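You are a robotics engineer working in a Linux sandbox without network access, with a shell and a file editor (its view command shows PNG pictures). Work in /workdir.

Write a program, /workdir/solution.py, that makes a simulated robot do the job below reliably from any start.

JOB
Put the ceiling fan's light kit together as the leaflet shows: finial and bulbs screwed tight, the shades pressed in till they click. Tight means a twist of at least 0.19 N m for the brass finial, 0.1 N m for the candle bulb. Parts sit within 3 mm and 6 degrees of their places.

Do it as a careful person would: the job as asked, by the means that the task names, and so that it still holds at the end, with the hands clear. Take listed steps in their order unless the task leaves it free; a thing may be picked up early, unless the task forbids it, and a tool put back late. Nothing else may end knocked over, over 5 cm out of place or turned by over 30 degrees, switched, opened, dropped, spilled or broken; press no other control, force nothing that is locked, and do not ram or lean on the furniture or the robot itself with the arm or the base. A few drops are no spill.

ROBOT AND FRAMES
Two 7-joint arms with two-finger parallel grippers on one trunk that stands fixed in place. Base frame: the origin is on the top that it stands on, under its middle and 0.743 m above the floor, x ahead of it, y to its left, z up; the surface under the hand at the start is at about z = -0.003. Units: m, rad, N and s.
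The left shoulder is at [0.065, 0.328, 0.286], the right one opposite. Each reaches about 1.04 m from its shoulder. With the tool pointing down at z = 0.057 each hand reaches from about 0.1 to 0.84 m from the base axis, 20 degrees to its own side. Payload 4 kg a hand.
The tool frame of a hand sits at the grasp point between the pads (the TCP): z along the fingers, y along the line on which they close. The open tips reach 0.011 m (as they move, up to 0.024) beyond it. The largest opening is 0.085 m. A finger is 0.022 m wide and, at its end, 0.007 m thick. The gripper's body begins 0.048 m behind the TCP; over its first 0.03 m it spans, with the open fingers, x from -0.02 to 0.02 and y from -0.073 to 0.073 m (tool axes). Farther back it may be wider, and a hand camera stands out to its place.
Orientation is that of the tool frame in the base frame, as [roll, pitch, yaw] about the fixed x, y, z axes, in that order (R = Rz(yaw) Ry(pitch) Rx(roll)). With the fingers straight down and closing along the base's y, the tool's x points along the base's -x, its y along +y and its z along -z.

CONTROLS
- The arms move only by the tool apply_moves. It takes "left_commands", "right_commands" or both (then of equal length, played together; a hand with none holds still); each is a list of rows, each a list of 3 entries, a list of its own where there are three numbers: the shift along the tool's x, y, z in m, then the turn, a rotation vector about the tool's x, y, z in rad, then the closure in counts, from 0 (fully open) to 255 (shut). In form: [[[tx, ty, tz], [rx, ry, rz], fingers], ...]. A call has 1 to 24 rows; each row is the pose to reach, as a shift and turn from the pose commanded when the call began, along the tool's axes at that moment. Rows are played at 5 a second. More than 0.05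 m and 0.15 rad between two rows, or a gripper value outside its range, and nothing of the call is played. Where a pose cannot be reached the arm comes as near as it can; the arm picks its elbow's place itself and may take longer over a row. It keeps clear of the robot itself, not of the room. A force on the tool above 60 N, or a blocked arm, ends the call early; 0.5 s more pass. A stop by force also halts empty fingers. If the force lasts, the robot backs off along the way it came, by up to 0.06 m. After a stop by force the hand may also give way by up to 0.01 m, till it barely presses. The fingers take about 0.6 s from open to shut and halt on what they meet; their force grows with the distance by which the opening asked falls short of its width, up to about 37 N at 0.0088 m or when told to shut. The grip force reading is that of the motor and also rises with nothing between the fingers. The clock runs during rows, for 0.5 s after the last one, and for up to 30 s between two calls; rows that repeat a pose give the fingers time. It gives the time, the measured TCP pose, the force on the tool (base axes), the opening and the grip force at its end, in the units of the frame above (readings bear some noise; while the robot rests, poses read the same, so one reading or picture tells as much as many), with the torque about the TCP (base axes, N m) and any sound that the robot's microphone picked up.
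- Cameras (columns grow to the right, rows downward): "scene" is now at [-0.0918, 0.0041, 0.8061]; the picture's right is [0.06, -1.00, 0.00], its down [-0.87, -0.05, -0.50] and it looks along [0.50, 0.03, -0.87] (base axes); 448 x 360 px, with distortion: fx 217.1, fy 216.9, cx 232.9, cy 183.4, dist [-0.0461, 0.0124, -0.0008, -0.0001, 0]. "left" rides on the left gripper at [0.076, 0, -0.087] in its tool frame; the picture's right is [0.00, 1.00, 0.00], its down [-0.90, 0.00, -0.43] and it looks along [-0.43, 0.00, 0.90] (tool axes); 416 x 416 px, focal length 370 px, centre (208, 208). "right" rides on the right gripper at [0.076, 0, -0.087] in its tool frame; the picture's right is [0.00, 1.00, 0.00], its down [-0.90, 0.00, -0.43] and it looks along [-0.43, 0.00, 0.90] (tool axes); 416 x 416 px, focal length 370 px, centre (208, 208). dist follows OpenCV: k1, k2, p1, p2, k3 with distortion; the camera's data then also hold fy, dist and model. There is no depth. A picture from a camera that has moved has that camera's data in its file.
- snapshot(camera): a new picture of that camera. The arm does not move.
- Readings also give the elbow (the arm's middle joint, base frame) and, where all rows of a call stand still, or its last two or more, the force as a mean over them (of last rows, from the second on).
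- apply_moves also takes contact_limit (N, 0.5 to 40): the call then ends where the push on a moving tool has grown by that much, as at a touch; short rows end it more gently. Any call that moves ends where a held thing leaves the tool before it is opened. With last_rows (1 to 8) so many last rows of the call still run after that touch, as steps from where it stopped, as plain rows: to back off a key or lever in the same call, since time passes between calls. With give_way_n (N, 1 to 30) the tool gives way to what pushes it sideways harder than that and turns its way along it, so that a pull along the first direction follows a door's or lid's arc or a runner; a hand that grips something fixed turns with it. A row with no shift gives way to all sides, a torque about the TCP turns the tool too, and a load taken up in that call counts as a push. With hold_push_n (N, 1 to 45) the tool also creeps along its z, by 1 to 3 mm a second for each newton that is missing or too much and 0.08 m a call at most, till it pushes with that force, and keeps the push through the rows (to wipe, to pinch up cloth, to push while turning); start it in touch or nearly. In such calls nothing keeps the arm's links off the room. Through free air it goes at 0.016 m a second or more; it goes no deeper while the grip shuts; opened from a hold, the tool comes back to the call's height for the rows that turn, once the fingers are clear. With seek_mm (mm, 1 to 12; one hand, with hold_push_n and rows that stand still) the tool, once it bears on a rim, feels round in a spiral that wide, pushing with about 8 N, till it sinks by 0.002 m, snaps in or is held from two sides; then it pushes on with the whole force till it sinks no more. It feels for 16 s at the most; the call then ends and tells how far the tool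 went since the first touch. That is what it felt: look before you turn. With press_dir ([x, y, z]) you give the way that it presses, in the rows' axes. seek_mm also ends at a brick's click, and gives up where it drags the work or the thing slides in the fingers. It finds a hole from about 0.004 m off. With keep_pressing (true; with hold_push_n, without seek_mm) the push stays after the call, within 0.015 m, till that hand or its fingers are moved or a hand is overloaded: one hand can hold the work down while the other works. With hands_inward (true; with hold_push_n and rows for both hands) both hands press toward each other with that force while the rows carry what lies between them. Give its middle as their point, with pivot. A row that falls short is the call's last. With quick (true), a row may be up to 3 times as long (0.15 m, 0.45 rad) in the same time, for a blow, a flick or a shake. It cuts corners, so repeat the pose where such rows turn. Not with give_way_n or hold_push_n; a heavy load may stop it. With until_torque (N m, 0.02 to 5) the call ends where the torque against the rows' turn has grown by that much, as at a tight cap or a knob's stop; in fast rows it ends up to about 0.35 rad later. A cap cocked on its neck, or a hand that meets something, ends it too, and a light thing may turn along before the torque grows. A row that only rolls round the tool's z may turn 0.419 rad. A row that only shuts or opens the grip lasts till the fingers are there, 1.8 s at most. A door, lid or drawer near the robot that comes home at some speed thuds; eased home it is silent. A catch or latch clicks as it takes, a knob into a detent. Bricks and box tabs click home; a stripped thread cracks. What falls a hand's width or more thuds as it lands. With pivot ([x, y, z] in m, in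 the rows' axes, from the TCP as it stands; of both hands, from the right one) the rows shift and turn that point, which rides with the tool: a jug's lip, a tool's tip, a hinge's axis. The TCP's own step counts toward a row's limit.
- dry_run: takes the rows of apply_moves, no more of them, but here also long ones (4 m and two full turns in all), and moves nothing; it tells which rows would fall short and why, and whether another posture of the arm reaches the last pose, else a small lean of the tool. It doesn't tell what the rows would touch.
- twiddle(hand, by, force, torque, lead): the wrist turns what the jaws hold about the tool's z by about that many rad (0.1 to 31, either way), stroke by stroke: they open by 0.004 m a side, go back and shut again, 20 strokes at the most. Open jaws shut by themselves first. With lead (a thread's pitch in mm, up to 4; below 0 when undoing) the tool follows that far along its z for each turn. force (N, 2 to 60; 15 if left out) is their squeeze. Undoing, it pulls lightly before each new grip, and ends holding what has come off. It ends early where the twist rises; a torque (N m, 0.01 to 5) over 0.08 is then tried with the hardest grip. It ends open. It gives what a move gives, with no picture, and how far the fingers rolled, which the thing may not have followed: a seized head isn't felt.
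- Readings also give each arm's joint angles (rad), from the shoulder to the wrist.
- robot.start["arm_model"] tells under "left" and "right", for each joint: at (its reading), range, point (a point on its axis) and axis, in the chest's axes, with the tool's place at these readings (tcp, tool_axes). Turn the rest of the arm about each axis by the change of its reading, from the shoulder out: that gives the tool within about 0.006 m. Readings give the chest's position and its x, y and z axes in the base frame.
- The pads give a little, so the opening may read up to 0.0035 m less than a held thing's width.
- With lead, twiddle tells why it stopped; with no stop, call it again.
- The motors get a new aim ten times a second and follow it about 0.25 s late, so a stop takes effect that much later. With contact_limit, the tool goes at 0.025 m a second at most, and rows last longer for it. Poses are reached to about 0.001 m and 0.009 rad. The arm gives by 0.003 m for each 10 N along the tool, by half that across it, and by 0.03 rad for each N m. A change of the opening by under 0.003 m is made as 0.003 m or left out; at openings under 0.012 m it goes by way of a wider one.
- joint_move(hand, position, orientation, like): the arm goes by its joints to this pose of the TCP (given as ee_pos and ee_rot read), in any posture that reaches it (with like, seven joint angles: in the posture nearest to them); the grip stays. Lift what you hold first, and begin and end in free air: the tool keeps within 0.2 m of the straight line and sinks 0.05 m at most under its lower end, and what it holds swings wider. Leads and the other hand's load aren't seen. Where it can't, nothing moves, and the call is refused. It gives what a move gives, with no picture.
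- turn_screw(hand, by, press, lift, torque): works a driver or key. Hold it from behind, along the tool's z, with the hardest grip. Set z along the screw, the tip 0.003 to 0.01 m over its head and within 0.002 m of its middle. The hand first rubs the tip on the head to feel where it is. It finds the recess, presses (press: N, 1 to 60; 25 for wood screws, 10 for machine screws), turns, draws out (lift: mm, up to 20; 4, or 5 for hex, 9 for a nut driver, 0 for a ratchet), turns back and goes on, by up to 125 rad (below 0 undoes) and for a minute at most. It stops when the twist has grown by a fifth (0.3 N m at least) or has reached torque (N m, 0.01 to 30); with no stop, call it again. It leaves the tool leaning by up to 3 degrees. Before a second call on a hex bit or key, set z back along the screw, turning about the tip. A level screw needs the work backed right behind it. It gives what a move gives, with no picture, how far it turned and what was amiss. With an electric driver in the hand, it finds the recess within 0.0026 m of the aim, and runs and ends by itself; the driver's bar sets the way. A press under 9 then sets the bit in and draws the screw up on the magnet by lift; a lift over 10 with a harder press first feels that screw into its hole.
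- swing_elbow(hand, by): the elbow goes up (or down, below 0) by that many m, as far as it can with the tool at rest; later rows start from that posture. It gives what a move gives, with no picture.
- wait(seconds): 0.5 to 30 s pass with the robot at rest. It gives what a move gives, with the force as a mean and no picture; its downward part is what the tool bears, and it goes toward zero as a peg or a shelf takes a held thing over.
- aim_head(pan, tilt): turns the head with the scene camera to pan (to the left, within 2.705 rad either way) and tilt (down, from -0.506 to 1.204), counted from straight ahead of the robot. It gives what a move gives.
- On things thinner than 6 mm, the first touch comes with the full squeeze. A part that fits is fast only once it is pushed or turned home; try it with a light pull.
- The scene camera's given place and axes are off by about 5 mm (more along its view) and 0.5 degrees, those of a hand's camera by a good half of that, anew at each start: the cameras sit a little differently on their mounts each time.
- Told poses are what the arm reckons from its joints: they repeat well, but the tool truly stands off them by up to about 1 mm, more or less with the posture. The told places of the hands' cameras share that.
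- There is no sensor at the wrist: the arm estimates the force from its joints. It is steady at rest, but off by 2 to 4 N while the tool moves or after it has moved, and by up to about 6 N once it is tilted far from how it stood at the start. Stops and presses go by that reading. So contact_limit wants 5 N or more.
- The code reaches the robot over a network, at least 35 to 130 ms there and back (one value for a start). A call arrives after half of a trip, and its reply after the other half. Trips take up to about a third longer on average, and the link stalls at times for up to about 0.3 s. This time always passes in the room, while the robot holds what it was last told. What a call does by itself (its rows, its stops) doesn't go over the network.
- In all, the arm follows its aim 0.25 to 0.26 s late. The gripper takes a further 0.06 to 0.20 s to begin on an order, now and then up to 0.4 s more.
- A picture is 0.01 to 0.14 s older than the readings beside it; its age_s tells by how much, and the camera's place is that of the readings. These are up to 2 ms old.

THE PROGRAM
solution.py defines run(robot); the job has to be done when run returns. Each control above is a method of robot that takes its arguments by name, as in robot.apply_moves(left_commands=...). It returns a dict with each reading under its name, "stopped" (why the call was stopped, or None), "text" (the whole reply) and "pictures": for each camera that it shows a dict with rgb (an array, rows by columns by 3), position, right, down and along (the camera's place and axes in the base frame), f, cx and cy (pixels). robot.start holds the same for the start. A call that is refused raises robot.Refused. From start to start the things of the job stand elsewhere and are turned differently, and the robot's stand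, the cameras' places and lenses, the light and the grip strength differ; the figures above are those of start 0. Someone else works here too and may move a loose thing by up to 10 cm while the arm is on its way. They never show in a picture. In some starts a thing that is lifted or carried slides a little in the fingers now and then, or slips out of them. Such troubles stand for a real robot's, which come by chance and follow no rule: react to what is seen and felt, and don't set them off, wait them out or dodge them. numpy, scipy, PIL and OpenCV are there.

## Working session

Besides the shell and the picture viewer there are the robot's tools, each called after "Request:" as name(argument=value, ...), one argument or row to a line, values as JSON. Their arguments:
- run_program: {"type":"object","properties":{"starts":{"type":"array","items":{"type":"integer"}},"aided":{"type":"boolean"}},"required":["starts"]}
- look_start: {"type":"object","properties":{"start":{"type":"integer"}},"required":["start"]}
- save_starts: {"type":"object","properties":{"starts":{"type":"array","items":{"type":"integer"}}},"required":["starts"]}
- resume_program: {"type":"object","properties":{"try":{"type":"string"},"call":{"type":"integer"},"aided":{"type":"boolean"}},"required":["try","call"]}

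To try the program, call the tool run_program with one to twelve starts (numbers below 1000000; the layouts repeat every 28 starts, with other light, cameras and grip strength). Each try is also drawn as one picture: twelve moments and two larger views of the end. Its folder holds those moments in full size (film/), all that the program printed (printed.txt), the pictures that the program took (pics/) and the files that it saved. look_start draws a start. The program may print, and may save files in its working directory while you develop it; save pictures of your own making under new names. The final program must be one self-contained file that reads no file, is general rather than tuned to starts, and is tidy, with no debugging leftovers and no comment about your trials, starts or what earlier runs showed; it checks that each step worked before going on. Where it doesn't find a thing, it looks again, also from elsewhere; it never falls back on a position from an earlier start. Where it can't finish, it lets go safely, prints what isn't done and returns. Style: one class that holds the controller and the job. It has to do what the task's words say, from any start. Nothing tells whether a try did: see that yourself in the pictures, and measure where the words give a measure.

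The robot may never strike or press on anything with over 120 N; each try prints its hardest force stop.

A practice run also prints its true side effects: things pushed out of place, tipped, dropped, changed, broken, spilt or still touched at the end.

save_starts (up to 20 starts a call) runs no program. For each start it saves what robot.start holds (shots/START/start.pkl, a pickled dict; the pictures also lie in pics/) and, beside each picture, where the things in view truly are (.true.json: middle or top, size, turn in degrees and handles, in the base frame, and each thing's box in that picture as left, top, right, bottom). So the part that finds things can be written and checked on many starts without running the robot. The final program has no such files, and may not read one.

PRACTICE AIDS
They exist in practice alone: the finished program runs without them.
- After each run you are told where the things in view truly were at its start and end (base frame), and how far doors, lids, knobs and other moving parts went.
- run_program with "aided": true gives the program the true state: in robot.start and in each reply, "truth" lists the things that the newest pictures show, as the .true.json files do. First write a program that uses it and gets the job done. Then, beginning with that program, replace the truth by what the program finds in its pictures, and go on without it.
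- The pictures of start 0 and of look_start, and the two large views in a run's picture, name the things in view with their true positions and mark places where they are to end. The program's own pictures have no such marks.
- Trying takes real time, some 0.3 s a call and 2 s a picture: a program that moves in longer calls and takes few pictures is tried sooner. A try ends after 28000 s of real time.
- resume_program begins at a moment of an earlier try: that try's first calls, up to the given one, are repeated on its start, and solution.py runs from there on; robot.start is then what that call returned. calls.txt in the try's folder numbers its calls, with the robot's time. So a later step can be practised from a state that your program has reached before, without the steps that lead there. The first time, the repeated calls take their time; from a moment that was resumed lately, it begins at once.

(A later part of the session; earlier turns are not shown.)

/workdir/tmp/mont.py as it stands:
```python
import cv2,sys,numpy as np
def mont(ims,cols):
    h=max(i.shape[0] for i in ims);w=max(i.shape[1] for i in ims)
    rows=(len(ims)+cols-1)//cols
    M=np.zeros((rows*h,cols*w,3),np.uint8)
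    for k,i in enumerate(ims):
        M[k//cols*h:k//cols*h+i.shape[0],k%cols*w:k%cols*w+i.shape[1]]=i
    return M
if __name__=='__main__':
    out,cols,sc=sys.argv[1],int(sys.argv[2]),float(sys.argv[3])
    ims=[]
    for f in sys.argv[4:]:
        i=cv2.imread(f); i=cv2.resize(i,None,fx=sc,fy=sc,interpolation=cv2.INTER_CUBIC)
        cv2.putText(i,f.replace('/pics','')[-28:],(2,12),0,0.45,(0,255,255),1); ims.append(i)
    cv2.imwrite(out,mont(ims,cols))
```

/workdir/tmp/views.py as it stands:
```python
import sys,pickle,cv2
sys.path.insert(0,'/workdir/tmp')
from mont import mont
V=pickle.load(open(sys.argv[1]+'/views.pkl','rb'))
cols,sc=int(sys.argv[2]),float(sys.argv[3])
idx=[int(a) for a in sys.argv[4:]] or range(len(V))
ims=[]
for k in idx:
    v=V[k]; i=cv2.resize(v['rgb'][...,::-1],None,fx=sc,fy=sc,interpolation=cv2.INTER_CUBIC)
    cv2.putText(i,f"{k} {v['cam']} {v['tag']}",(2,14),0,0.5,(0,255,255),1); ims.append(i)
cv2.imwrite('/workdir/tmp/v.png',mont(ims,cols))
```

Request:
resume_program(
  try="runs/009_start3",
  call=48,
  aided=true,
)

```text
start 3: the program ran to its end; ended at 229 s after 117 calls; force stops 0; side effects: fanlight body is still touched; picture: runs/011_start3/film.png
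truly, at the start (base frame, m): fan light fitter middle [0.467, 0.048, 0.039], turned -155.0 degrees; brass centre cover middle [0.282, 0.291, 0.015], turned 180.0 degrees; brass finial middle [0.199, 0.291, 0.021], turned 180.0 degrees; candle bulb middle [0.281, 0.226, 0.047], turned 180.0 degrees; candle bulb middle [0.143, 0.091, 0.014], turned 99.0 degrees; candle bulb middle [0.079, 0.186, 0.014], turned -51.0 degrees; candle bulb middle [0.229, 0.117, 0.019], turned 60.0 degrees; amber tulip shade middle [0.894, 0.22, 0.045], turned -124.0 degrees; amber tulip shade middle [0.753, 0.205, 0.045], turned 103.0 degrees; amber tulip shade middle [0.814, 0.054, 0.045], turned 166.0 degrees; amber tulip shade middle [0.69, 0.069, 0.045], turned -141.0 degrees; fan light leaflet middle [0.542, -0.239, 0.131], turned 162.0 degrees; bulb board middle [0.246, 0.212, 0.009], turned 180.0 degrees; shade board middle [0.766, 0.133, 0.001], turned 166.0 degrees
truly, at the end (base frame, m): fan light fitter middle [0.466, 0.047, 0.039], turned -156.0 degrees; brass centre cover middle [0.465, 0.047, 0.056], turned 179.0 degrees; brass finial middle [0.466, 0.047, 0.087], turned -128.0 degrees; candle bulb middle [0.5, 0.134, 0.095], turned 176.0 degrees; candle bulb middle [0.143, 0.09, 0.014], turned 99.0 degrees; candle bulb middle [0.079, 0.186, 0.014], turned -51.0 degrees; candle bulb middle [0.228, 0.115, 0.019], turned 60.0 degrees; amber tulip shade middle [0.894, 0.22, 0.045], turned -124.0 degrees; amber tulip shade middle [0.753, 0.205, 0.045], turned 103.0 degrees; bulb board middle [0.246, 0.211, 0.009], turned 180.0 degrees; fan light leaflet middle [0.542, -0.239, 0.131], turned 162.0 degrees; shade board middle [0.766, 0.133, 0.001], turned 166.0 degrees
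[0.3666, 0.079, 0.0578] 0.309 0.0248
     [([0.463, 0.049, 0.039], -156.0, 0), ([0.463, 0.049, 0.088], -57.0, 0)] 0.07 [6.0, -2.1, 4.3] [0.3665, 0.079, 0.0576] 0.307 0.0248
     [([0.463, 0.048, 0.039], -156.0, 0), ([0.463, 0.048, 0.088], -57.0, 0)] 0.04 [4.2, -0.1, 2.8] [0.3663, 0.0789, 0.0575] 0.309 0.0248
     [([0.463, 0.048, 0.039], -156.0, 0), ([0.463, 0.048, 0.088], -57.0, 0)] 0.05 [6.5, 0.4, 5.0] [0.3664, 0.0789, 0.0576] 0.307 0.0248
6 [-0.03, -0.14, -0.06, 0.13, 0.01, 0.01, 0.04, 0.1, -0.04, 0.0, 0.07, 0.04, 0.05] -0.91 [0.4626, 0.0514, 0.1024] [6.5, 0.4, 5.0] [([0.463, 0.048, 0.039], -156.0, 0), ([0.463, 0.048, 0.088], -57.0, 0)]
     [([0.466, 0.049, 0.039], -156.0, 0), ([0.466, 0.049, 0.088], -80.0, 0)] -0.16 [1.0, 0.6, 1.1] [0.3696, 0.0792, 0.0576] 0.312 0.0252
     [([0.465, 0.048, 0.039], -156.0, 0), ([0.465, 0.048, 0.088], -104.0, 0)] -0.19 [3.3, 2.2, 1.3] [0.3691, 0.0783, 0.0576] 0.308 0.0252
     [([0.464, 0.048, 0.039], -156.0, 0), ([0.464, 0.048, 0.088], -128.0, 0)] 0.0 [4.1, 1.0, 3.1] [0.3675, 0.0785, 0.0574] 0.304 0.0252
     [([0.464, 0.047, 0.04], -156.0, 0), ([0.463, 0.047, 0.088], -129.0, 0)] 0.07 [5.6, 0.6, 2.4] [0.3672, 0.0783, 0.0573] 0.304 0.0252
     [([0.463, 0.047, 0.039], -156.0, 0), ([0.463, 0.047, 0.088], -129.0, 0)] 0.03 [6.5, 0.9, 2.9] [0.3671, 0.0784, 0.0573] 0.304 0.0252
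     [([0.463, 0.047, 0.039], -156.0, 0), ([0.463, 0.047, 0.088], -129.0, 0)] 0.02 [7.7, 2.0, 1.0] [0.367, 0.0785, 0.0574] 0.304 0.0252
     [([0.463, 0.047, 0.039], -156.0, 0), ([0.463, 0.047, 0.088], -129.0, 0)] -0.05 [4.5, 1.0, 3.1] [0.3667, 0.0786, 0.0577] 0.302 0.0252
     [([0.463, 0.047, 0.039], -156.0, 0), ([0.463, 0.047, 0.087], -129.0, 0)] 0.02 [7.5, 2.4, 1.5] [0.3664, 0.0786, 0.0577] 0.302 0.0252
     [([0.463, 0.047, 0.039], -156.0, 0), ([0.463, 0.047, 0.088], -129.0, 0)] -0.02 [5.7, 1.9, 3.5] [0.3663, 0.0784, 0.0577] 0.3 0.0252
     [([0.463, 0.047, 0.039], -156.0, 0), ([0.463, 0.047, 0.088], -129.0, 0)] -0.09 [4.0, 1.9, 4.0] [0.3663, 0.0783, 0.0577] 0.302 0.0252
     [([0.463, 0.047, 0.039], -156.0, 0), ([0.463, 0.047, 0.088], -129.0, 0)] -0.09 [5.2, 1.3, 1.4] [0.3662, 0.0784, 0.0577] 0.302 0.0252
     [([0.463, 0.047, 0.039], -156.0, 0), ([0.463, 0.047, 0.087], -129.0, 0)] -0.09 [6.3, 0.1, 1.9] [0.3663, 0.0784, 0.0577] 0.302 0.0252
7 [-0.28, -0.16, -0.19, 0.0, 0.07, 0.03, 0.02, -0.05, 0.02, -0.02, -0.09, -0.09, -0.09] -0.6 [0.4622, 0.0522, 0.1015] [6.3, 0.1, 1.9] [([0.463, 0.047, 0.039], -156.0, 0), ([0.462, 0.047, 0.088], -129.0, 0)]
```

```bash
cd /workdir; head -14 runs/011_start3/printed.txt | cut -c1-250; cat runs/011_start3/calls.txt | sed -n 49,60p;  python3 tmp/views.py runs/011_start3 3 1.2 0 5 30
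```

```text
0 [-0.03, -0.03, -0.07, 0.04, 0.03, -0.15] -0.55 [0.466, 0.0488, 0.1064] [0.3, -0.9, 2.2] [([0.466, 0.049, 0.039], -156.0, 0), ([0.466, 0.049, 0.092], -101.0, 0)]
1 [-0.18, 0.04, 0.07, 0.06, 0.06, 0.11] -0.38 [0.4664, 0.0485, 0.1061] [-0.5, -1.6, 2.1] [([0.466, 0.049, 0.039], -156.0, 0), ([0.466, 0.049, 0.091], -28.0, 0)]
2 [0.03, -0.14, -0.01, 0.09, 0.23, -0.1] -0.63 [0.466, 0.0486, 0.1048] [0.1, -0.6, 1.8] [([0.466, 0.048, 0.039], -156.0, 0), ([0.466, 0.048, 0.09], 72.0, 0)]
3 [0.01, -0.03, 0.03, -0.07, -0.25, -0.17] -0.54 [0.4654, 0.0488, 0.1045] [0.9, 0.3, 3.6] [([0.466, 0.049, 0.039], -156.0, 0), ([0.466, 0.049, 0.089], -108.0, 0)]
4 [-0.11, 0.06, 0.11, -0.01, -0.01, 0.0] -0.59 [0.4649, 0.0492, 0.1043] [3.0, -2.3, 2.6] [([0.465, 0.049, 0.039], -156.0, 0), ([0.465, 0.049, 0.089], 126.0, 0)]
5 [-0.08, -0.05, 0.02, 0.06, 0.22, 0.13, 0.08, 0.07, 0.13, 0.08, 0.08, -0.02, -0.05] -0.57 [0.4636, 0.0501, 0.103] [3.1, -2.7, 4.6] [([0.464, 0.049, 0.039], -156.0, 0), ([0.464, 0.049, 0.088], 28.0, 0)]
     [([0.466, 0.049, 0.039], -156.0, 0), ([0.466, 0.049, 0.088], 3.0, 0)] -0.14 [1.0, -0.9, 4.2] [0.3692, 0.0789, 0.0577] 0.312 0.0252
     [([0.466, 0.049, 0.039], -156.0, 0), ([0.466, 0.049, 0.088], -20.0, 0)] -0.06 [3.9, 0.3, 5.6] [0.369, 0.0788, 0.0576] 0.31 0.0252
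     [([0.465, 0.048, 0.039], -156.0, 0), ([0.465, 0.048, 0.088], -44.0, 0)] 0.13 [3.4, -1.5, 2.8] [0.3685, 0.0789, 0.0577] 0.309 0.0252
     [([0.464, 0.048, 0.039], -156.0, 0), ([0.464, 0.048, 0.088], -56.0, 0)] 0.01 [2.3, 1.1, 3.6] [0.3677, 0.0783, 0.0578] 0.305 0.0252
     [([0.464, 0.048, 0.039], -156.0, 0), ([0.464, 0.048, 0.088], -56.0, 0)] 0.01 [4.6, -0.8, 3.1] [0.3674, 0.0784, 0.0577] 0.31 0.0252
     [([0.464, 0.048, 0.039], -156.0, 0), ([0.464, 0.049, 0.088], -57.0, 0)] 0.04 [5.4, 0.9, 1.6] [0.3671, 0.0789, 0.0577] 0.312 0.0252
     [([0.463, 0.049, 0.04], -156.0, 0), ([0.463, 0.049, 0.088], -57.0, 0)] 0.1 [7.2, -1.0, 3.7] [0.3671, 0.079, 0.0578] 0.307 0.0248
     [([0.463, 0.049, 0.039], -156.0, 0), ([0.463, 0.049, 0.088], -57.0, 0)] -0.04 [5.1, 0.1, 2.1] [0.3668, 0.0791, 0.0578] 0.309 0.0248
49 112.3 s apply_moves
50 113.9 s apply_moves
51 115.4 s apply_moves
52 116.8 s apply_moves
53 118.3 s apply_moves
54 119.8 s apply_moves
55 119.9 s snapshot
56 121.2 s apply_moves
57 125.0 s apply_moves
58 126.6 s apply_moves
59 128.0 s apply_moves
60 129.5 s apply_moves
```

View /workdir/tmp/v.png

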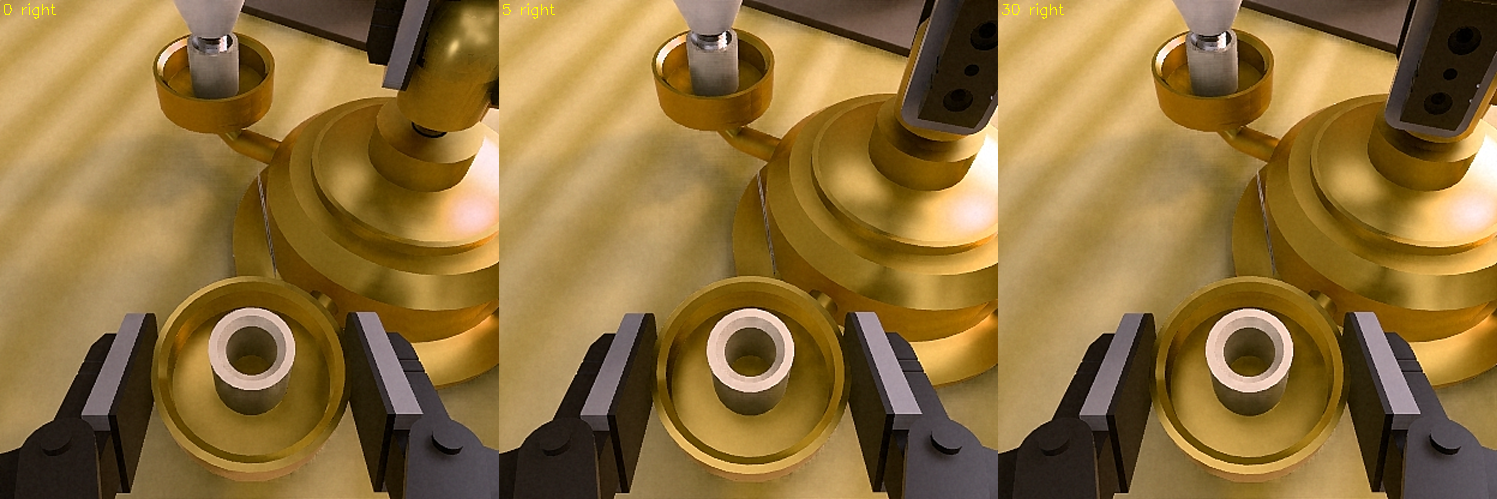

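```bash
cd /workdir; ls; cat dev/base.py; cat dev/e6.py
```

```text
dev
pics
runs
shots
solution.py
start0
tmp
import numpy as np, cv2, time, pickle
from scipy.spatial.transform import Rotation as Rot
np.set_printoptions(precision=4, suppress=True, linewidth=160)
UP=np.array([0,0,1.0])
CAM_AT=np.array([0.076,0,-0.087])
CAM_AXES=np.column_stack([[0,1,0],[-0.9026,0,-0.4305],[-0.4305,0,0.9026]])
def unit(v): v=np.asarray(v,float); return v/np.linalg.norm(v)
def turn(v): return cv2.Rodrigues(np.asarray(v,float))[0]
def flat(a): return np.array([np.cos(a),np.sin(a),0.0])
def frame(z,x):
    z=unit(z); x=unit(x-z*(z@x)); return np.column_stack([x,np.cross(z,x),z])
def cam_pose(target, eye, up):
    a=unit(np.array(target,float)-eye)
    d=-np.array(up,float); d=unit(d-a*(d@a))
    R=np.column_stack([np.cross(d,a),d,a])@CAM_AXES.T
    return np.array(eye)-R@CAM_AT,R
class Base:
    def __init__(self, robot):
        self.robot=robot; self.now=robot.start
        m=pickle.load(open('/workdir/shots/0/start.pkl','rb'))['arm_model'] if 'arm_model' not in robot.start else robot.start['arm_model']
        self.arm={h:{k:np.array(v) for k,v in m[h].items()} for h in m}
        self.chest=np.array(robot.start['chest position'])
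        self.closure={h:self.counts(self.now[h+'_gripper_width']) if self.now[h+'_grasp_force']<5 else 255 for h in m}
        self.log=[]
    def counts(self,w): return int(np.clip(round(255*(1-w/0.085)),0,255))
    def call(self,name,**kw):
        r=getattr(self.robot,name)(**kw)
        if 't' in r: self.now=r
        return r
    def pose(self,h):
        return np.array(self.now[h+'_ee_pos']),Rot.from_euler('xyz',self.now[h+'_ee_rot']).as_matrix()
    def joints(self,h): return np.array(self.now[h+'_joint angles'])
    def fk(self,h,q):
        a=self.arm[h]; R=np.eye(3); t=self.chest.copy(); pts=[];axs=[]
        for p,ax,d in zip(a['point'],a['axis'],q-a['at']):
            pts.append(R@p+t); axs.append(R@ax)
            Rn=R@turn(ax*d); t=pts[-1]-Rn@p; R=Rn
        return R@a['tcp']+t,R@a['tool_axes'].T,np.array(pts),np.array(axs)
    def ik(self,h,p,R,q,margin=0.12):
        lo,hi=self.arm[h]['range'].T+np.array([[margin],[-margin]])
        q=np.clip(q,lo,hi)
        for it in range(60):
            tp,tR,pts,axs=self.fk(h,q)
            e=np.r_[p-tp,0.3*Rot.from_matrix(R@tR.T).as_rotvec()]
            J=np.vstack([np.cross(axs,tp-pts).T,0.3*axs.T])
            pull=np.zeros(7); pull[2]=-0.3*q[2]
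            pull+=0.5*(np.maximum(lo+0.3-q,0)-np.maximum(q-hi+0.3,0))
            if it>45: pull*=0
            Ji=J.T@np.linalg.inv(J@J.T+1e-4*np.eye(6))
            dq=Ji@e+pull-np.linalg.pinv(J)@(J@pull)
            if np.abs(dq).max()<2e-3: break
            q=np.clip(q+dq*min(1,0.4/np.abs(dq).max()),lo,hi)
        return q if np.linalg.norm(e)<1.5e-3 else None
    def posture(self,h,p,R):
        w=p-0.31*R[:,2]-self.arm[h]['point'][1]-self.chest
        az=np.arctan2(w[1],w[0])*self.arm[h]['axis'][0][2]
        best=None
        for j7 in (0,2,-2):
            q=self.ik(h,p,R,np.array([az,0.4,0,1.5,0,1.2,j7]))
            if q is not None:
                c=abs(q[2])*2+0.3*abs(q[4])+0.05*abs(q[6]-self.joints(h)[6])
                if best is None or c<best[0]: best=(c,q)
        return None if best is None else best[1]
    def jump(self,h,p,R):
        q=self.posture(h,p,R)
        if q is None: print('no ik',h,p); return False
        try:
            t=self.now['t']; q0=self.joints(h)
            r=self.call('joint_move',hand=h,position=list(map(float,p)),orientation=Rot.from_matrix(R).as_euler('xyz').tolist(),like=q.tolist())
        except self.robot.Refused as e:
            print('refused',h,p,q,e); return False
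        if np.abs(self.joints(h)-q).max()>0.15 or r['stopped']: print('jump',h,p,'asked',q,'got',self.joints(h),r['stopped'])
        return not r['stopped']
    def move(self,h,p=None,R=None,width=None,step=0.03,ang=0.12,hold=0,**kw):
        p0,R0=self.pose(h)
        p=p0 if p is None else np.array(p,float); R=R0 if R is None else R
        if width is not None: self.closure[h]=self.counts(width)
        d=R0.T@(p-p0); w=Rot.from_matrix(R0.T@R).as_rotvec()
        n=max(1,int(np.ceil(max(np.linalg.norm(d)/step,np.linalg.norm(w)/ang))))
        m=min(n,24-hold)
        rows=[[(d*min(k,m)/n).tolist(),(w*min(k,m)/n).tolist(),self.closure[h]] for k in range(1,m+1+hold)]
        r=self.call('apply_moves',**{h+'_commands':rows},**kw)
        if m<n and not r['stopped']: return self.move(h,p,R,None,step,ang,hold,**kw)
        return r
    def snap(self,h,tag=''):
        r=self.robot.snapshot(camera=h); v=dict(r['pictures'][h]); v['tag']=tag; v['cam']=h; v['truth']=r.get('truth')
        if h!='scene': v['tool']=self.pose(h); v['q']=self.joints(h); v['width']=self.now[h+'_gripper_width']
        self.log.append(v); self.truth=r.get('truth')
        return v
    def save(self): pickle.dump(self.log,open('views.pkl','wb'))
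    def say(self,h,tag,r=None):
        r=r or self.now
        extra=[l for l in r['text'].split('\n') if not l.startswith(('left','right','chest','head','t:'))]
        print(tag,'t',r['t'],'p',r[h+'_ee_pos'],'rot',r[h+'_ee_rot'],'F',r[h+'_ft_force'],'M',r[h+'_moment'],'w',r[h+'_gripper_width'],'g',r[h+'_grasp_force'],'stop',(r['stopped'] or '')[:70],[e[:160] for e in extra if e!=r['stopped']] or '')
    def things(self,name,truth=None):
        return [t for t in (truth or self.robot.start['truth']) if name in t['name']]
def run(robot):
    b=Base(robot); h='left'
    def truth(n):
        b.snap('right'); return [(t['centre'],t['yaw'],t['tilt']) for t in b.truth if (n in t['name'] and t['centre'][0]>0.33) or 'fitter' in t['name']]
    def roll(a,dz,w=None,step=0.4,**kw):
        if w is not None: b.closure[h]=b.counts(w)
        n=int(np.ceil(abs(a)/step)); 
        return b.call('apply_moves',left_commands=[[[0,0,dz*k/n],[0,0,a*k/n],b.closure[h]] for k in range(1,n+1)],**kw)
    def brief(tag,ex=''):
        r=b.now; print(tag,'t',r['t'],'z',r['left_ee_pos'],'j7',r['left_joint angles'][6],'F',r['left_ft_force'],'Mz',r['left_moment'][2],'R',r['right_ft_force'][:2],r['right_moment'][2],(r['stopped'] or '')[15:75],r.get('sound',''),[l for l in r['text'].split('\n')[20:] if not l.startswith(('chest','head','stopped','left','right'))] or '',ex)
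    for k in range(8):
        b.move(h,width=0,hold=2); j0=b.joints(h)[6]; L=[b.now['left_moment'][2]]; RR=[]
        n=5 if k<5 else 12
        for i in range(n):
            r=roll(5/n,0.0015*5/n/6.283,step=0.25); L.append(r['left_moment'][2]); RR.append(r['right_moment'][2])
            if r.get('sound'): print('SOUND',r['sound'])
            if k>=6: print('    ',truth('finial'),r['left_moment'][2],r['left_ft_force'],r['right_ee_pos'],r['right_ee_rot'][2],r['left_gripper_width'])
        a=b.joints(h)[6]-j0
        print(k,L,RR[-1],r['left_ee_pos'],r['left_ft_force'],truth('finial'))
        if abs(L[-1])>0.4: break
        b.move(h,width=0.036,hold=1); roll(-a,0)
    b.save()
```

```bash
cd /workdir; cat dev/vis.py; cat tmp/cal8.py; cat dev/e5.py; cat tmp/views.py tmp/bytag.py tmp/mont.py
```

```text
from scipy.optimize import least_squares
def camera(v,c=np.zeros(6)):
    C=np.column_stack([v['right'],v['down'],v['along']])
    return v['position']+C@c[:3],C@turn(c[3:])
def project(v,P,c=np.zeros(6)):
    o,C=camera(v,c); X=(np.asarray(P)-o)@C
    return X[...,:2]/X[...,2:]*v['f']+[v['cx']-0.5,v['cy']-0.5]
def ray(v,uv,c=np.zeros(6)):
    o,C=camera(v,c); uv=np.asarray(uv,float)
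    d=np.concatenate([(uv-[v['cx']-0.5,v['cy']-0.5])/v['f'],np.ones(uv.shape[:-1]+(1,))],-1)@C.T
    return o,d
def on_plane(v,uv,z,c=np.zeros(6)):
    o,d=ray(v,uv,c); return o+d*((z-o[2])/d[...,2:])
def ring(r,h=0,n=32):
    a=np.arange(n)*2*np.pi/n; return np.column_stack([r*np.cos(a),r*np.sin(a),np.full(n,h)])
def normals(uv):
    t=np.roll(uv,-1,0)-np.roll(uv,1,0); n=np.column_stack([t[:,1],-t[:,0]]); n/=np.linalg.norm(n,axis=1)[:,None]+1e-9
    return n*np.sign(np.sum(n*(uv-uv.mean(0))))
def sample(img,uv):
    return cv2.remap(img,uv[...,0].astype(np.float32),uv[...,1].astype(np.float32),cv2.INTER_LINEAR,borderMode=cv2.BORDER_REPLICATE)
def edges(img,uv,n,reach,sign=0):
    t=np.arange(-reach-1,reach+1.01,0.5)
    pr=sample(img,uv[:,None]+t[None,:,None]*n[:,None])
    d=pr[:,2:]-pr[:,:-2]
    g=np.linalg.norm(d,axis=2) if sign==0 else np.maximum(-sign*d,0)
    t=t[1:-1]
    w=g*np.exp(-0.5*(t/reach)**2)
    peak=(g[:,1:-1]>=g[:,2:])&(g[:,1:-1]>=g[:,:-2])
    k=np.argmax(w[:,1:-1]*peak,1)+1; i=np.arange(len(uv))
    a,b,c=g[i,k-1],g[i,k],g[i,k+1]
    off=t[k]+0.25*(a-c)/np.minimum(a-2*b+c,-1e-6)
    return off,b*peak[i,k-1]
exec(open('/workdir/dev/base.py').read()); exec(open('/workdir/dev/vis.py').read())
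import json
out={}
for st in [0,1,2,4,5,6,7,8,9,10,12,13]:
    A=pickle.load(open(f'/workdir/runs/008_start{st}/views.pkl','rb'))
    T=json.load(open(f'/workdir/shots/{st}/pics/000_scene.true.json'))['things'][0]
    s=T['size'][0]/0.185; z0=T['foot_top_z'][0]
    for cam in ('left','right'):
        V=[v for v in A if v['cam']==cam and (v['tag'].startswith('fit') or v['tag']=='mid')]
        for v in V: v['img']=cv2.GaussianBlur(v['rgb'].astype(np.float32),(0,0),0.7); v['blue']=np.ascontiguousarray(v['img'][...,2])
        x=np.r_[T['centre'][:2],z0,np.radians(T['yaw']+45),s,np.zeros(6)]
        def pts(x,stage):
            out=[]; o=x[:3]; s=x[4]
            for k in range(4):
                c=o+s*0.0942*flat(x[3]+k*np.pi/2)
                out.append((c+s*ring(0.0108,0.064),'blue',1))
            if stage: out.append((o+s*ring(0.0442,0.048,64),'img',0))
            return out
        for it,reach in enumerate([9,6,4,3,2,2,1.5]):
            stage=it>=4; obs=[]
            for v in V:
                TT=[];N=[];W=[]
                for P,ch,sg in pts(x,stage):
                    uv=project(v,P,x[5:]); n=normals(uv); off,g=edges(v[ch],uv,n,reach,sg)
                    TT.append(uv+off[:,None]*n);N.append(n);W.append((g>4)*(1 if ch=='blue' else 0.5))
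                obs.append((np.vstack(TT),np.vstack(N),np.concatenate(W)))
            def res(y):
                P=np.vstack([p[0] for p in pts(y,stage)])
                return np.concatenate([np.sum((project(v,P,y[5:])-TT)*N,1)*W for v,(TT,N,W) in zip(V,obs)]+[y[5:8]/0.003,y[8:]/0.005])
            r=least_squares(res,x,loss='cauchy',f_scale=max(0.3,reach/6),x_scale='jac'); x=r.x
        print(st,cam,len(V),np.round((x[:3]-np.r_[T['centre'][:2],z0])*1e3,1),'s %.3f %.3f'%(x[4],s),np.round(x[5:]*1e3,1),'%.2f'%np.median(np.abs(r.fun)))
        out[st,cam]=x
pickle.dump(out,open('/workdir/tmp/cal8.pkl','wb'))
def lean(tilt,az,side=1):
    z=-UP*np.cos(tilt)+flat(az)*np.sin(tilt)
    return frame(z,side*flat(az)*np.cos(tilt)+side*UP*np.sin(tilt))
def run(robot):
    b=Base(robot); h='right'
    F=np.array([0.4664,0.049,-0.002]); s=0.984
    sock=[F+0.0927*flat(-1.93+k*np.pi/2) for k in range(4)]
    for g in ('left','right'):
        p,R=b.pose(g); b.move(g,[p[0],p[1],0.40])
    b.jump('left',np.array([0.45,0.5,0.3]),frame(-UP,flat(0)))
    R=frame(-UP,flat(0.9))
    def pick(xy,z,w):
        b.jump(h,np.r_[xy,0.2],R); b.move(h,np.r_[xy,z+0.05],R,w+0.014); b.move(h,np.r_[xy,z],R,contact_limit=10)
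        b.move(h,width=0,hold=2); b.move(h,np.r_[xy,0.22],R)
    def truth(n):
        b.snap('scene'); print('   ',[(t['name'][-6:],t['centre'],t['yaw'],t['tilt']) for t in b.truth if (n in t['name'] and t['centre'][0]>0.33) or 'fitter' in t['name']])
    def put(xy,z0,z1,w):
        b.move(h,np.r_[xy,0.22],R); b.move(h,np.r_[xy,z0+0.003],R); b.move(h,np.r_[xy,z0],R)
        b.move(h,np.r_[xy,z1],R,step=0.004,contact_limit=6); b.say(h,'down'); b.move(h,width=w,hold=2); b.move(h,np.r_[xy,0.22],R)
    pick([0.282,0.291],0.041,0.034); put(F[:2],0.122,0.078,0.05)
    pick([0.199,0.291],0.036,0.026); put(F[:2],0.122,0.095,0.04)
    pick([0.281,0.226],0.068,0.032); put(sock[2][:2],0.135,0.11,0.045); truth('candle')
    # hold the cup
    Rh=lean(np.radians(60),0.3); c=sock[3]+[0,0,0.050]; p=c-0.012*Rh[:,2]+[0,0,0.004]
    b.move(h,width=0.075); b.jump(h,p-0.05*Rh[:,2]+[0,0,0.08],Rh); b.move(h,p-0.04*Rh[:,2],Rh); b.move(h,p,Rh,contact_limit=8); b.say(h,'at cup')
    b.move(h,width=0,hold=2); b.say(h,'holding'); truth('finial'); b.snap(h,'hold')
    h='left'
    R=frame(-UP,flat(1.9)); b.move(h,width=0.04); b.jump(h,np.r_[F[:2],0.2],R); print(b.joints(h))
    b.move(h,np.r_[F[:2],0.107],R,contact_limit=8); b.say(h,'at finial'); b.snap(h,'at finial')
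    b.save()
import sys,pickle,cv2
sys.path.insert(0,'/workdir/tmp')
from mont import mont
V=pickle.load(open(sys.argv[1]+'/views.pkl','rb'))
cols,sc=int(sys.argv[2]),float(sys.argv[3])
idx=[int(a) for a in sys.argv[4:]] or range(len(V))
ims=[]
for k in idx:
    v=V[k]; i=cv2.resize(v['rgb'][...,::-1],None,fx=sc,fy=sc,interpolation=cv2.INTER_CUBIC)
    cv2.putText(i,f"{k} {v['cam']} {v['tag']}",(2,14),0,0.5,(0,255,255),1); ims.append(i)
cv2.imwrite('/workdir/tmp/v.png',mont(ims,cols))
import sys,pickle,cv2,glob
sys.path.insert(0,'/workdir/tmp')
from mont import mont
cam,tag,cols,sc=sys.argv[2],sys.argv[3],int(sys.argv[4]),float(sys.argv[5])
ims=[]
for d in sorted(glob.glob(f'/workdir/runs/{sys.argv[1]}_start*'),key=lambda d:int(d.split('start')[-1])):
    for v in pickle.load(open(d+'/views.pkl','rb')):
        if v['cam']==cam and v['tag']==tag:
            i=cv2.resize(v['rgb'][...,::-1],None,fx=sc,fy=sc,interpolation=cv2.INTER_CUBIC)
            cv2.putText(i,d.split('start')[-1],(2,14),0,0.5,(255,0,0),2); ims.append(i)
cv2.imwrite(sys.argv[6] if len(sys.argv)>6 else '/workdir/tmp/v.png',mont(ims,cols))
import cv2,sys,numpy as np
def mont(ims,cols):
    h=max(i.shape[0] for i in ims);w=max(i.shape[1] for i in ims)
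    rows=(len(ims)+cols-1)//cols
    M=np.zeros((rows*h,cols*w,3),np.uint8)
    for k,i in enumerate(ims):
        M[k//cols*h:k//cols*h+i.shape[0],k%cols*w:k%cols*w+i.shape[1]]=i
    return M
if __name__=='__main__':
    out,cols,sc=sys.argv[1],int(sys.argv[2]),float(sys.argv[3])
    ims=[]
    for f in sys.argv[4:]:
        i=cv2.imread(f); i=cv2.resize(i,None,fx=sc,fy=sc,interpolation=cv2.INTER_CUBIC)
        cv2.putText(i,f.replace('/pics','')[-28:],(2,12),0,0.45,(0,255,255),1); ims.append(i)
    cv2.imwrite(out,mont(ims,cols))
```

View /workdir/start0/pics/000_scene.png

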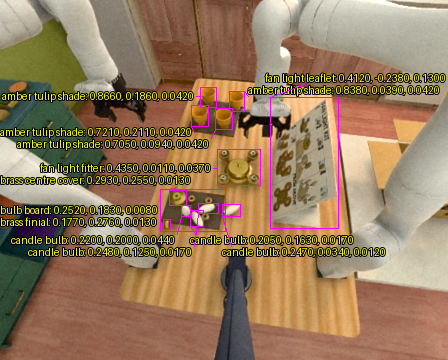

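```bash
cd /workdir; python3 tmp/bytag.py 008 left board 4 1.0 tmp/v1.png; python3 tmp/bytag.py 008 left fit-30 4 1.0 tmp/v2.png; cat runs/011_start3/printed.txt | tail -40; cat shots/3/pics/000_scene.true.json | head -60
```

```text
0 [-0.03, -0.03, -0.07, 0.04, 0.03, -0.15] -0.55 [0.466, 0.0488, 0.1064] [0.3, -0.9, 2.2] [([0.466, 0.049, 0.039], -156.0, 0), ([0.466, 0.049, 0.092], -101.0, 0)]
1 [-0.18, 0.04, 0.07, 0.06, 0.06, 0.11] -0.38 [0.4664, 0.0485, 0.1061] [-0.5, -1.6, 2.1] [([0.466, 0.049, 0.039], -156.0, 0), ([0.466, 0.049, 0.091], -28.0, 0)]
2 [0.03, -0.14, -0.01, 0.09, 0.23, -0.1] -0.63 [0.466, 0.0486, 0.1048] [0.1, -0.6, 1.8] [([0.466, 0.048, 0.039], -156.0, 0), ([0.466, 0.048, 0.09], 72.0, 0)]
3 [0.01, -0.03, 0.03, -0.07, -0.25, -0.17] -0.54 [0.4654, 0.0488, 0.1045] [0.9, 0.3, 3.6] [([0.466, 0.049, 0.039], -156.0, 0), ([0.466, 0.049, 0.089], -108.0, 0)]
4 [-0.11, 0.06, 0.11, -0.01, -0.01, 0.0] -0.59 [0.4649, 0.0492, 0.1043] [3.0, -2.3, 2.6] [([0.465, 0.049, 0.039], -156.0, 0), ([0.465, 0.049, 0.089], 126.0, 0)]
5 [-0.08, -0.05, 0.02, 0.06, 0.22, 0.13, 0.08, 0.07, 0.13, 0.08, 0.08, -0.02, -0.05] -0.57 [0.4636, 0.0501, 0.103] [3.1, -2.7, 4.6] [([0.464, 0.049, 0.039], -156.0, 0), ([0.464, 0.049, 0.088], 28.0, 0)]
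     [([0.466, 0.049, 0.039], -156.0, 0), ([0.466, 0.049, 0.088], 3.0, 0)] -0.14 [1.0, -0.9, 4.2] [0.3692, 0.0789, 0.0577] 0.312 0.0252
     [([0.466, 0.049, 0.039], -156.0, 0), ([0.466, 0.049, 0.088], -20.0, 0)] -0.06 [3.9, 0.3, 5.6] [0.369, 0.0788, 0.0576] 0.31 0.0252
     [([0.465, 0.048, 0.039], -156.0, 0), ([0.465, 0.048, 0.088], -44.0, 0)] 0.13 [3.4, -1.5, 2.8] [0.3685, 0.0789, 0.0577] 0.309 0.0252
     [([0.464, 0.048, 0.039], -156.0, 0), ([0.464, 0.048, 0.088], -56.0, 0)] 0.01 [2.3, 1.1, 3.6] [0.3677, 0.0783, 0.0578] 0.305 0.0252
     [([0.464, 0.048, 0.039], -156.0, 0), ([0.464, 0.048, 0.088], -56.0, 0)] 0.01 [4.6, -0.8, 3.1] [0.3674, 0.0784, 0.0577] 0.31 0.0252
     [([0.464, 0.048, 0.039], -156.0, 0), ([0.464, 0.049, 0.088], -57.0, 0)] 0.04 [5.4, 0.9, 1.6] [0.3671, 0.0789, 0.0577] 0.312 0.0252
     [([0.463, 0.049, 0.04], -156.0, 0), ([0.463, 0.049, 0.088], -57.0, 0)] 0.1 [7.2, -1.0, 3.7] [0.3671, 0.079, 0.0578] 0.307 0.0248
     [([0.463, 0.049, 0.039], -156.0, 0), ([0.463, 0.049, 0.088], -57.0, 0)] -0.04 [5.1, 0.1, 2.1] [0.3668, 0.0791, 0.0578] 0.309 0.0248
     [([0.463, 0.049, 0.039], -156.0, 0), ([0.463, 0.049, 0.088], -57.0, 0)] 0.0 [3.7, 0.0, 4.8] [0.3666, 0.079, 0.0578] 0.309 0.0248
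     [([0.463, 0.049, 0.039], -156.0, 0), ([0.463, 0.049, 0.088], -57.0, 0)] 0.07 [6.0, -2.1, 4.3] [0.3665, 0.079, 0.0576] 0.307 0.0248
     [([0.463, 0.048, 0.039], -156.0, 0), ([0.463, 0.048, 0.088], -57.0, 0)] 0.04 [4.2, -0.1, 2.8] [0.3663, 0.0789, 0.0575] 0.309 0.0248
     [([0.463, 0.048, 0.039], -156.0, 0), ([0.463, 0.048, 0.088], -57.0, 0)] 0.05 [6.5, 0.4, 5.0] [0.3664, 0.0789, 0.0576] 0.307 0.0248
6 [-0.03, -0.14, -0.06, 0.13, 0.01, 0.01, 0.04, 0.1, -0.04, 0.0, 0.07, 0.04, 0.05] -0.91 [0.4626, 0.0514, 0.1024] [6.5, 0.4, 5.0] [([0.463, 0.048, 0.039], -156.0, 0), ([0.463, 0.048, 0.088], -57.0, 0)]
     [([0.466, 0.049, 0.039], -156.0, 0), ([0.466, 0.049, 0.088], -80.0, 0)] -0.16 [1.0, 0.6, 1.1] [0.3696, 0.0792, 0.0576] 0.312 0.0252
     [([0.465, 0.048, 0.039], -156.0, 0), ([0.465, 0.048, 0.088], -104.0, 0)] -0.19 [3.3, 2.2, 1.3] [0.3691, 0.0783, 0.0576] 0.308 0.0252
     [([0.464, 0.048, 0.039], -156.0, 0), ([0.464, 0.048, 0.088], -128.0, 0)] 0.0 [4.1, 1.0, 3.1] [0.3675, 0.0785, 0.0574] 0.304 0.0252
     [([0.464, 0.047, 0.04], -156.0, 0), ([0.463, 0.047, 0.088], -129.0, 0)] 0.07 [5.6, 0.6, 2.4] [0.3672, 0.0783, 0.0573] 0.304 0.0252
     [([0.463, 0.047, 0.039], -156.0, 0), ([0.463, 0.047, 0.088], -129.0, 0)] 0.03 [6.5, 0.9, 2.9] [0.3671, 0.0784, 0.0573] 0.304 0.0252
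     [([0.463, 0.047, 0.039], -156.0, 0), ([0.463, 0.047, 0.088], -129.0, 0)] 0.02 [7.7, 2.0, 1.0] [0.367, 0.0785, 0.0574] 0.304 0.0252
     [([0.463, 0.047, 0.039], -156.0, 0), ([0.463, 0.047, 0.088], -129.0, 0)] -0.05 [4.5, 1.0, 3.1] [0.3667, 0.0786, 0.0577] 0.302 0.0252
     [([0.463, 0.047, 0.039], -156.0, 0), ([0.463, 0.047, 0.087], -129.0, 0)] 0.02 [7.5, 2.4, 1.5] [0.3664, 0.0786, 0.0577] 0.302 0.0252
     [([0.463, 0.047, 0.039], -156.0, 0), ([0.463, 0.047, 0.088], -129.0, 0)] -0.02 [5.7, 1.9, 3.5] [0.3663, 0.0784, 0.0577] 0.3 0.0252
     [([0.463, 0.047, 0.039], -156.0, 0), ([0.463, 0.047, 0.088], -129.0, 0)] -0.09 [4.0, 1.9, 4.0] [0.3663, 0.0783, 0.0577] 0.302 0.0252
     [([0.463, 0.047, 0.039], -156.0, 0), ([0.463, 0.047, 0.088], -129.0, 0)] -0.09 [5.2, 1.3, 1.4] [0.3662, 0.0784, 0.0577] 0.302 0.0252
     [([0.463, 0.047, 0.039], -156.0, 0), ([0.463, 0.047, 0.087], -129.0, 0)] -0.09 [6.3, 0.1, 1.9] [0.3663, 0.0784, 0.0577] 0.302 0.0252
7 [-0.28, -0.16, -0.19, 0.0, 0.07, 0.03, 0.02, -0.05, 0.02, -0.02, -0.09, -0.09, -0.09] -0.6 [0.4622, 0.0522, 0.1015] [6.3, 0.1, 1.9] [([0.463, 0.047, 0.039], -156.0, 0), ([0.462, 0.047, 0.088], -129.0, 0)]
{"time_s": 0.0, "things": [{"name": "fan light fitter", "centre": [0.467, 0.048, 0.039], "size": [0.182, 0.182, 0.083], "yaw": -155.0, "tilt": 0, "foot_top_z": [-0.002, 0.081], "box": [239, 156, 290, 198]}, {"name": "brass centre cover", "centre": [0.282, 0.291, 0.015], "size": [0.071, 0.069, 0.022], "yaw": 180.0, "tilt": 0, "foot_top_z": [0.004, 0.026], "box": [186, 197, 203, 213]}, {"name": "brass finial", "centre": [0.199, 0.291, 0.021], "size": [0.026, 0.026, 0.035], "yaw": 180.0, "tilt": 0, "foot_top_z": [0.004, 0.038], "box": [182, 218, 190, 227]}, {"name": "candle bulb", "centre": [0.281, 0.226, 0.047], "size": [0.032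, 0.032, 0.085], "yaw": 180.0, "tilt": 0, "foot_top_z": [0.005, 0.09], "box": [204, 197, 213, 210]}, {"name": "candle bulb", "centre": [0.143, 0.091, 0.014], "size": [0.032, 0.032, 0.085], "yaw": 99.0, "tilt": 92, "foot_top_z": [-0.007, 0.034], "box": [228, 238, 238, 263]}, {"name": "candle bulb", "centre": [0.079, 0.186, 0.014], "size": [0.032, 0.032, 0.085], "yaw": -51.0, "tilt": 87, "foot_top_z": [-0.004, 0.031], "box": [190, 254, 214, 268]}, {"name": "candle bulb", "centre": [0.229, 0.117, 0.019], "size": [0.032, 0.032, 0.085], "yaw": 60.0, "tilt": 87, "foot_top_z": [-0.005, 0.043], "box": [224, 217, 241, 235]}, {"name": "amber tulip shade", "centre": [0.894, 0.22, 0.045], "size": [0.085, 0.085, 0.083], "yaw": -124.0, "tilt": 0, "foot_top_z": [0.004, 0.087], "box": [238, 95, 255, 113]}, {"name": "amber tulip shade", "centre": [0.753, 0.205, 0.045], "size": [0.085, 0.085, 0.083], "yaw": 103.0, "tilt": 0, "foot_top_z": [0.004, 0.087], "box": [235, 112, 252, 133]}, {"name": "amber tulip shade", "centre": [0.814, 0.054, 0.045], "size": [0.085, 0.085, 0.083], "yaw": 166.0, "tilt": 0, "foot_top_z": [0.004, 0.087], "box": [268, 109, 285, 129]}, {"name": "amber tulip shade", "centre": [0.69, 0.069, 0.045], "size": [0.085, 0.085, 0.083], "yaw": -141.0, "tilt": 0, "foot_top_z": [0.004, 0.087], "box": [260, 125, 277, 147]}, {"name": "fan light leaflet", "centre": [0.542, -0.239, 0.131], "size": [0.42, 0.193, 0.265], "yaw": 162.0, "tilt": 0, "foot_top_z": [-0.002, 0.263], "box": [289, 110, 387, 232]}, {"name": "bulb board", "centre": [0.246, 0.212, 0.009], "size": [0.158, 0.246, 0.022], "yaw": 180.0, "tilt": 0, "foot_top_z": [-0.002, 0.02], "box": [173, 194, 245, 244]}, {"name": "shade board", "centre": [0.766, 0.133, 0.001], "size": [0.264, 0.264, 0.006], "yaw": 166.0, "tilt":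 0, "foot_top_z": [-0.002, 0.004], "box": [222, 110, 291, 158]}]}
```

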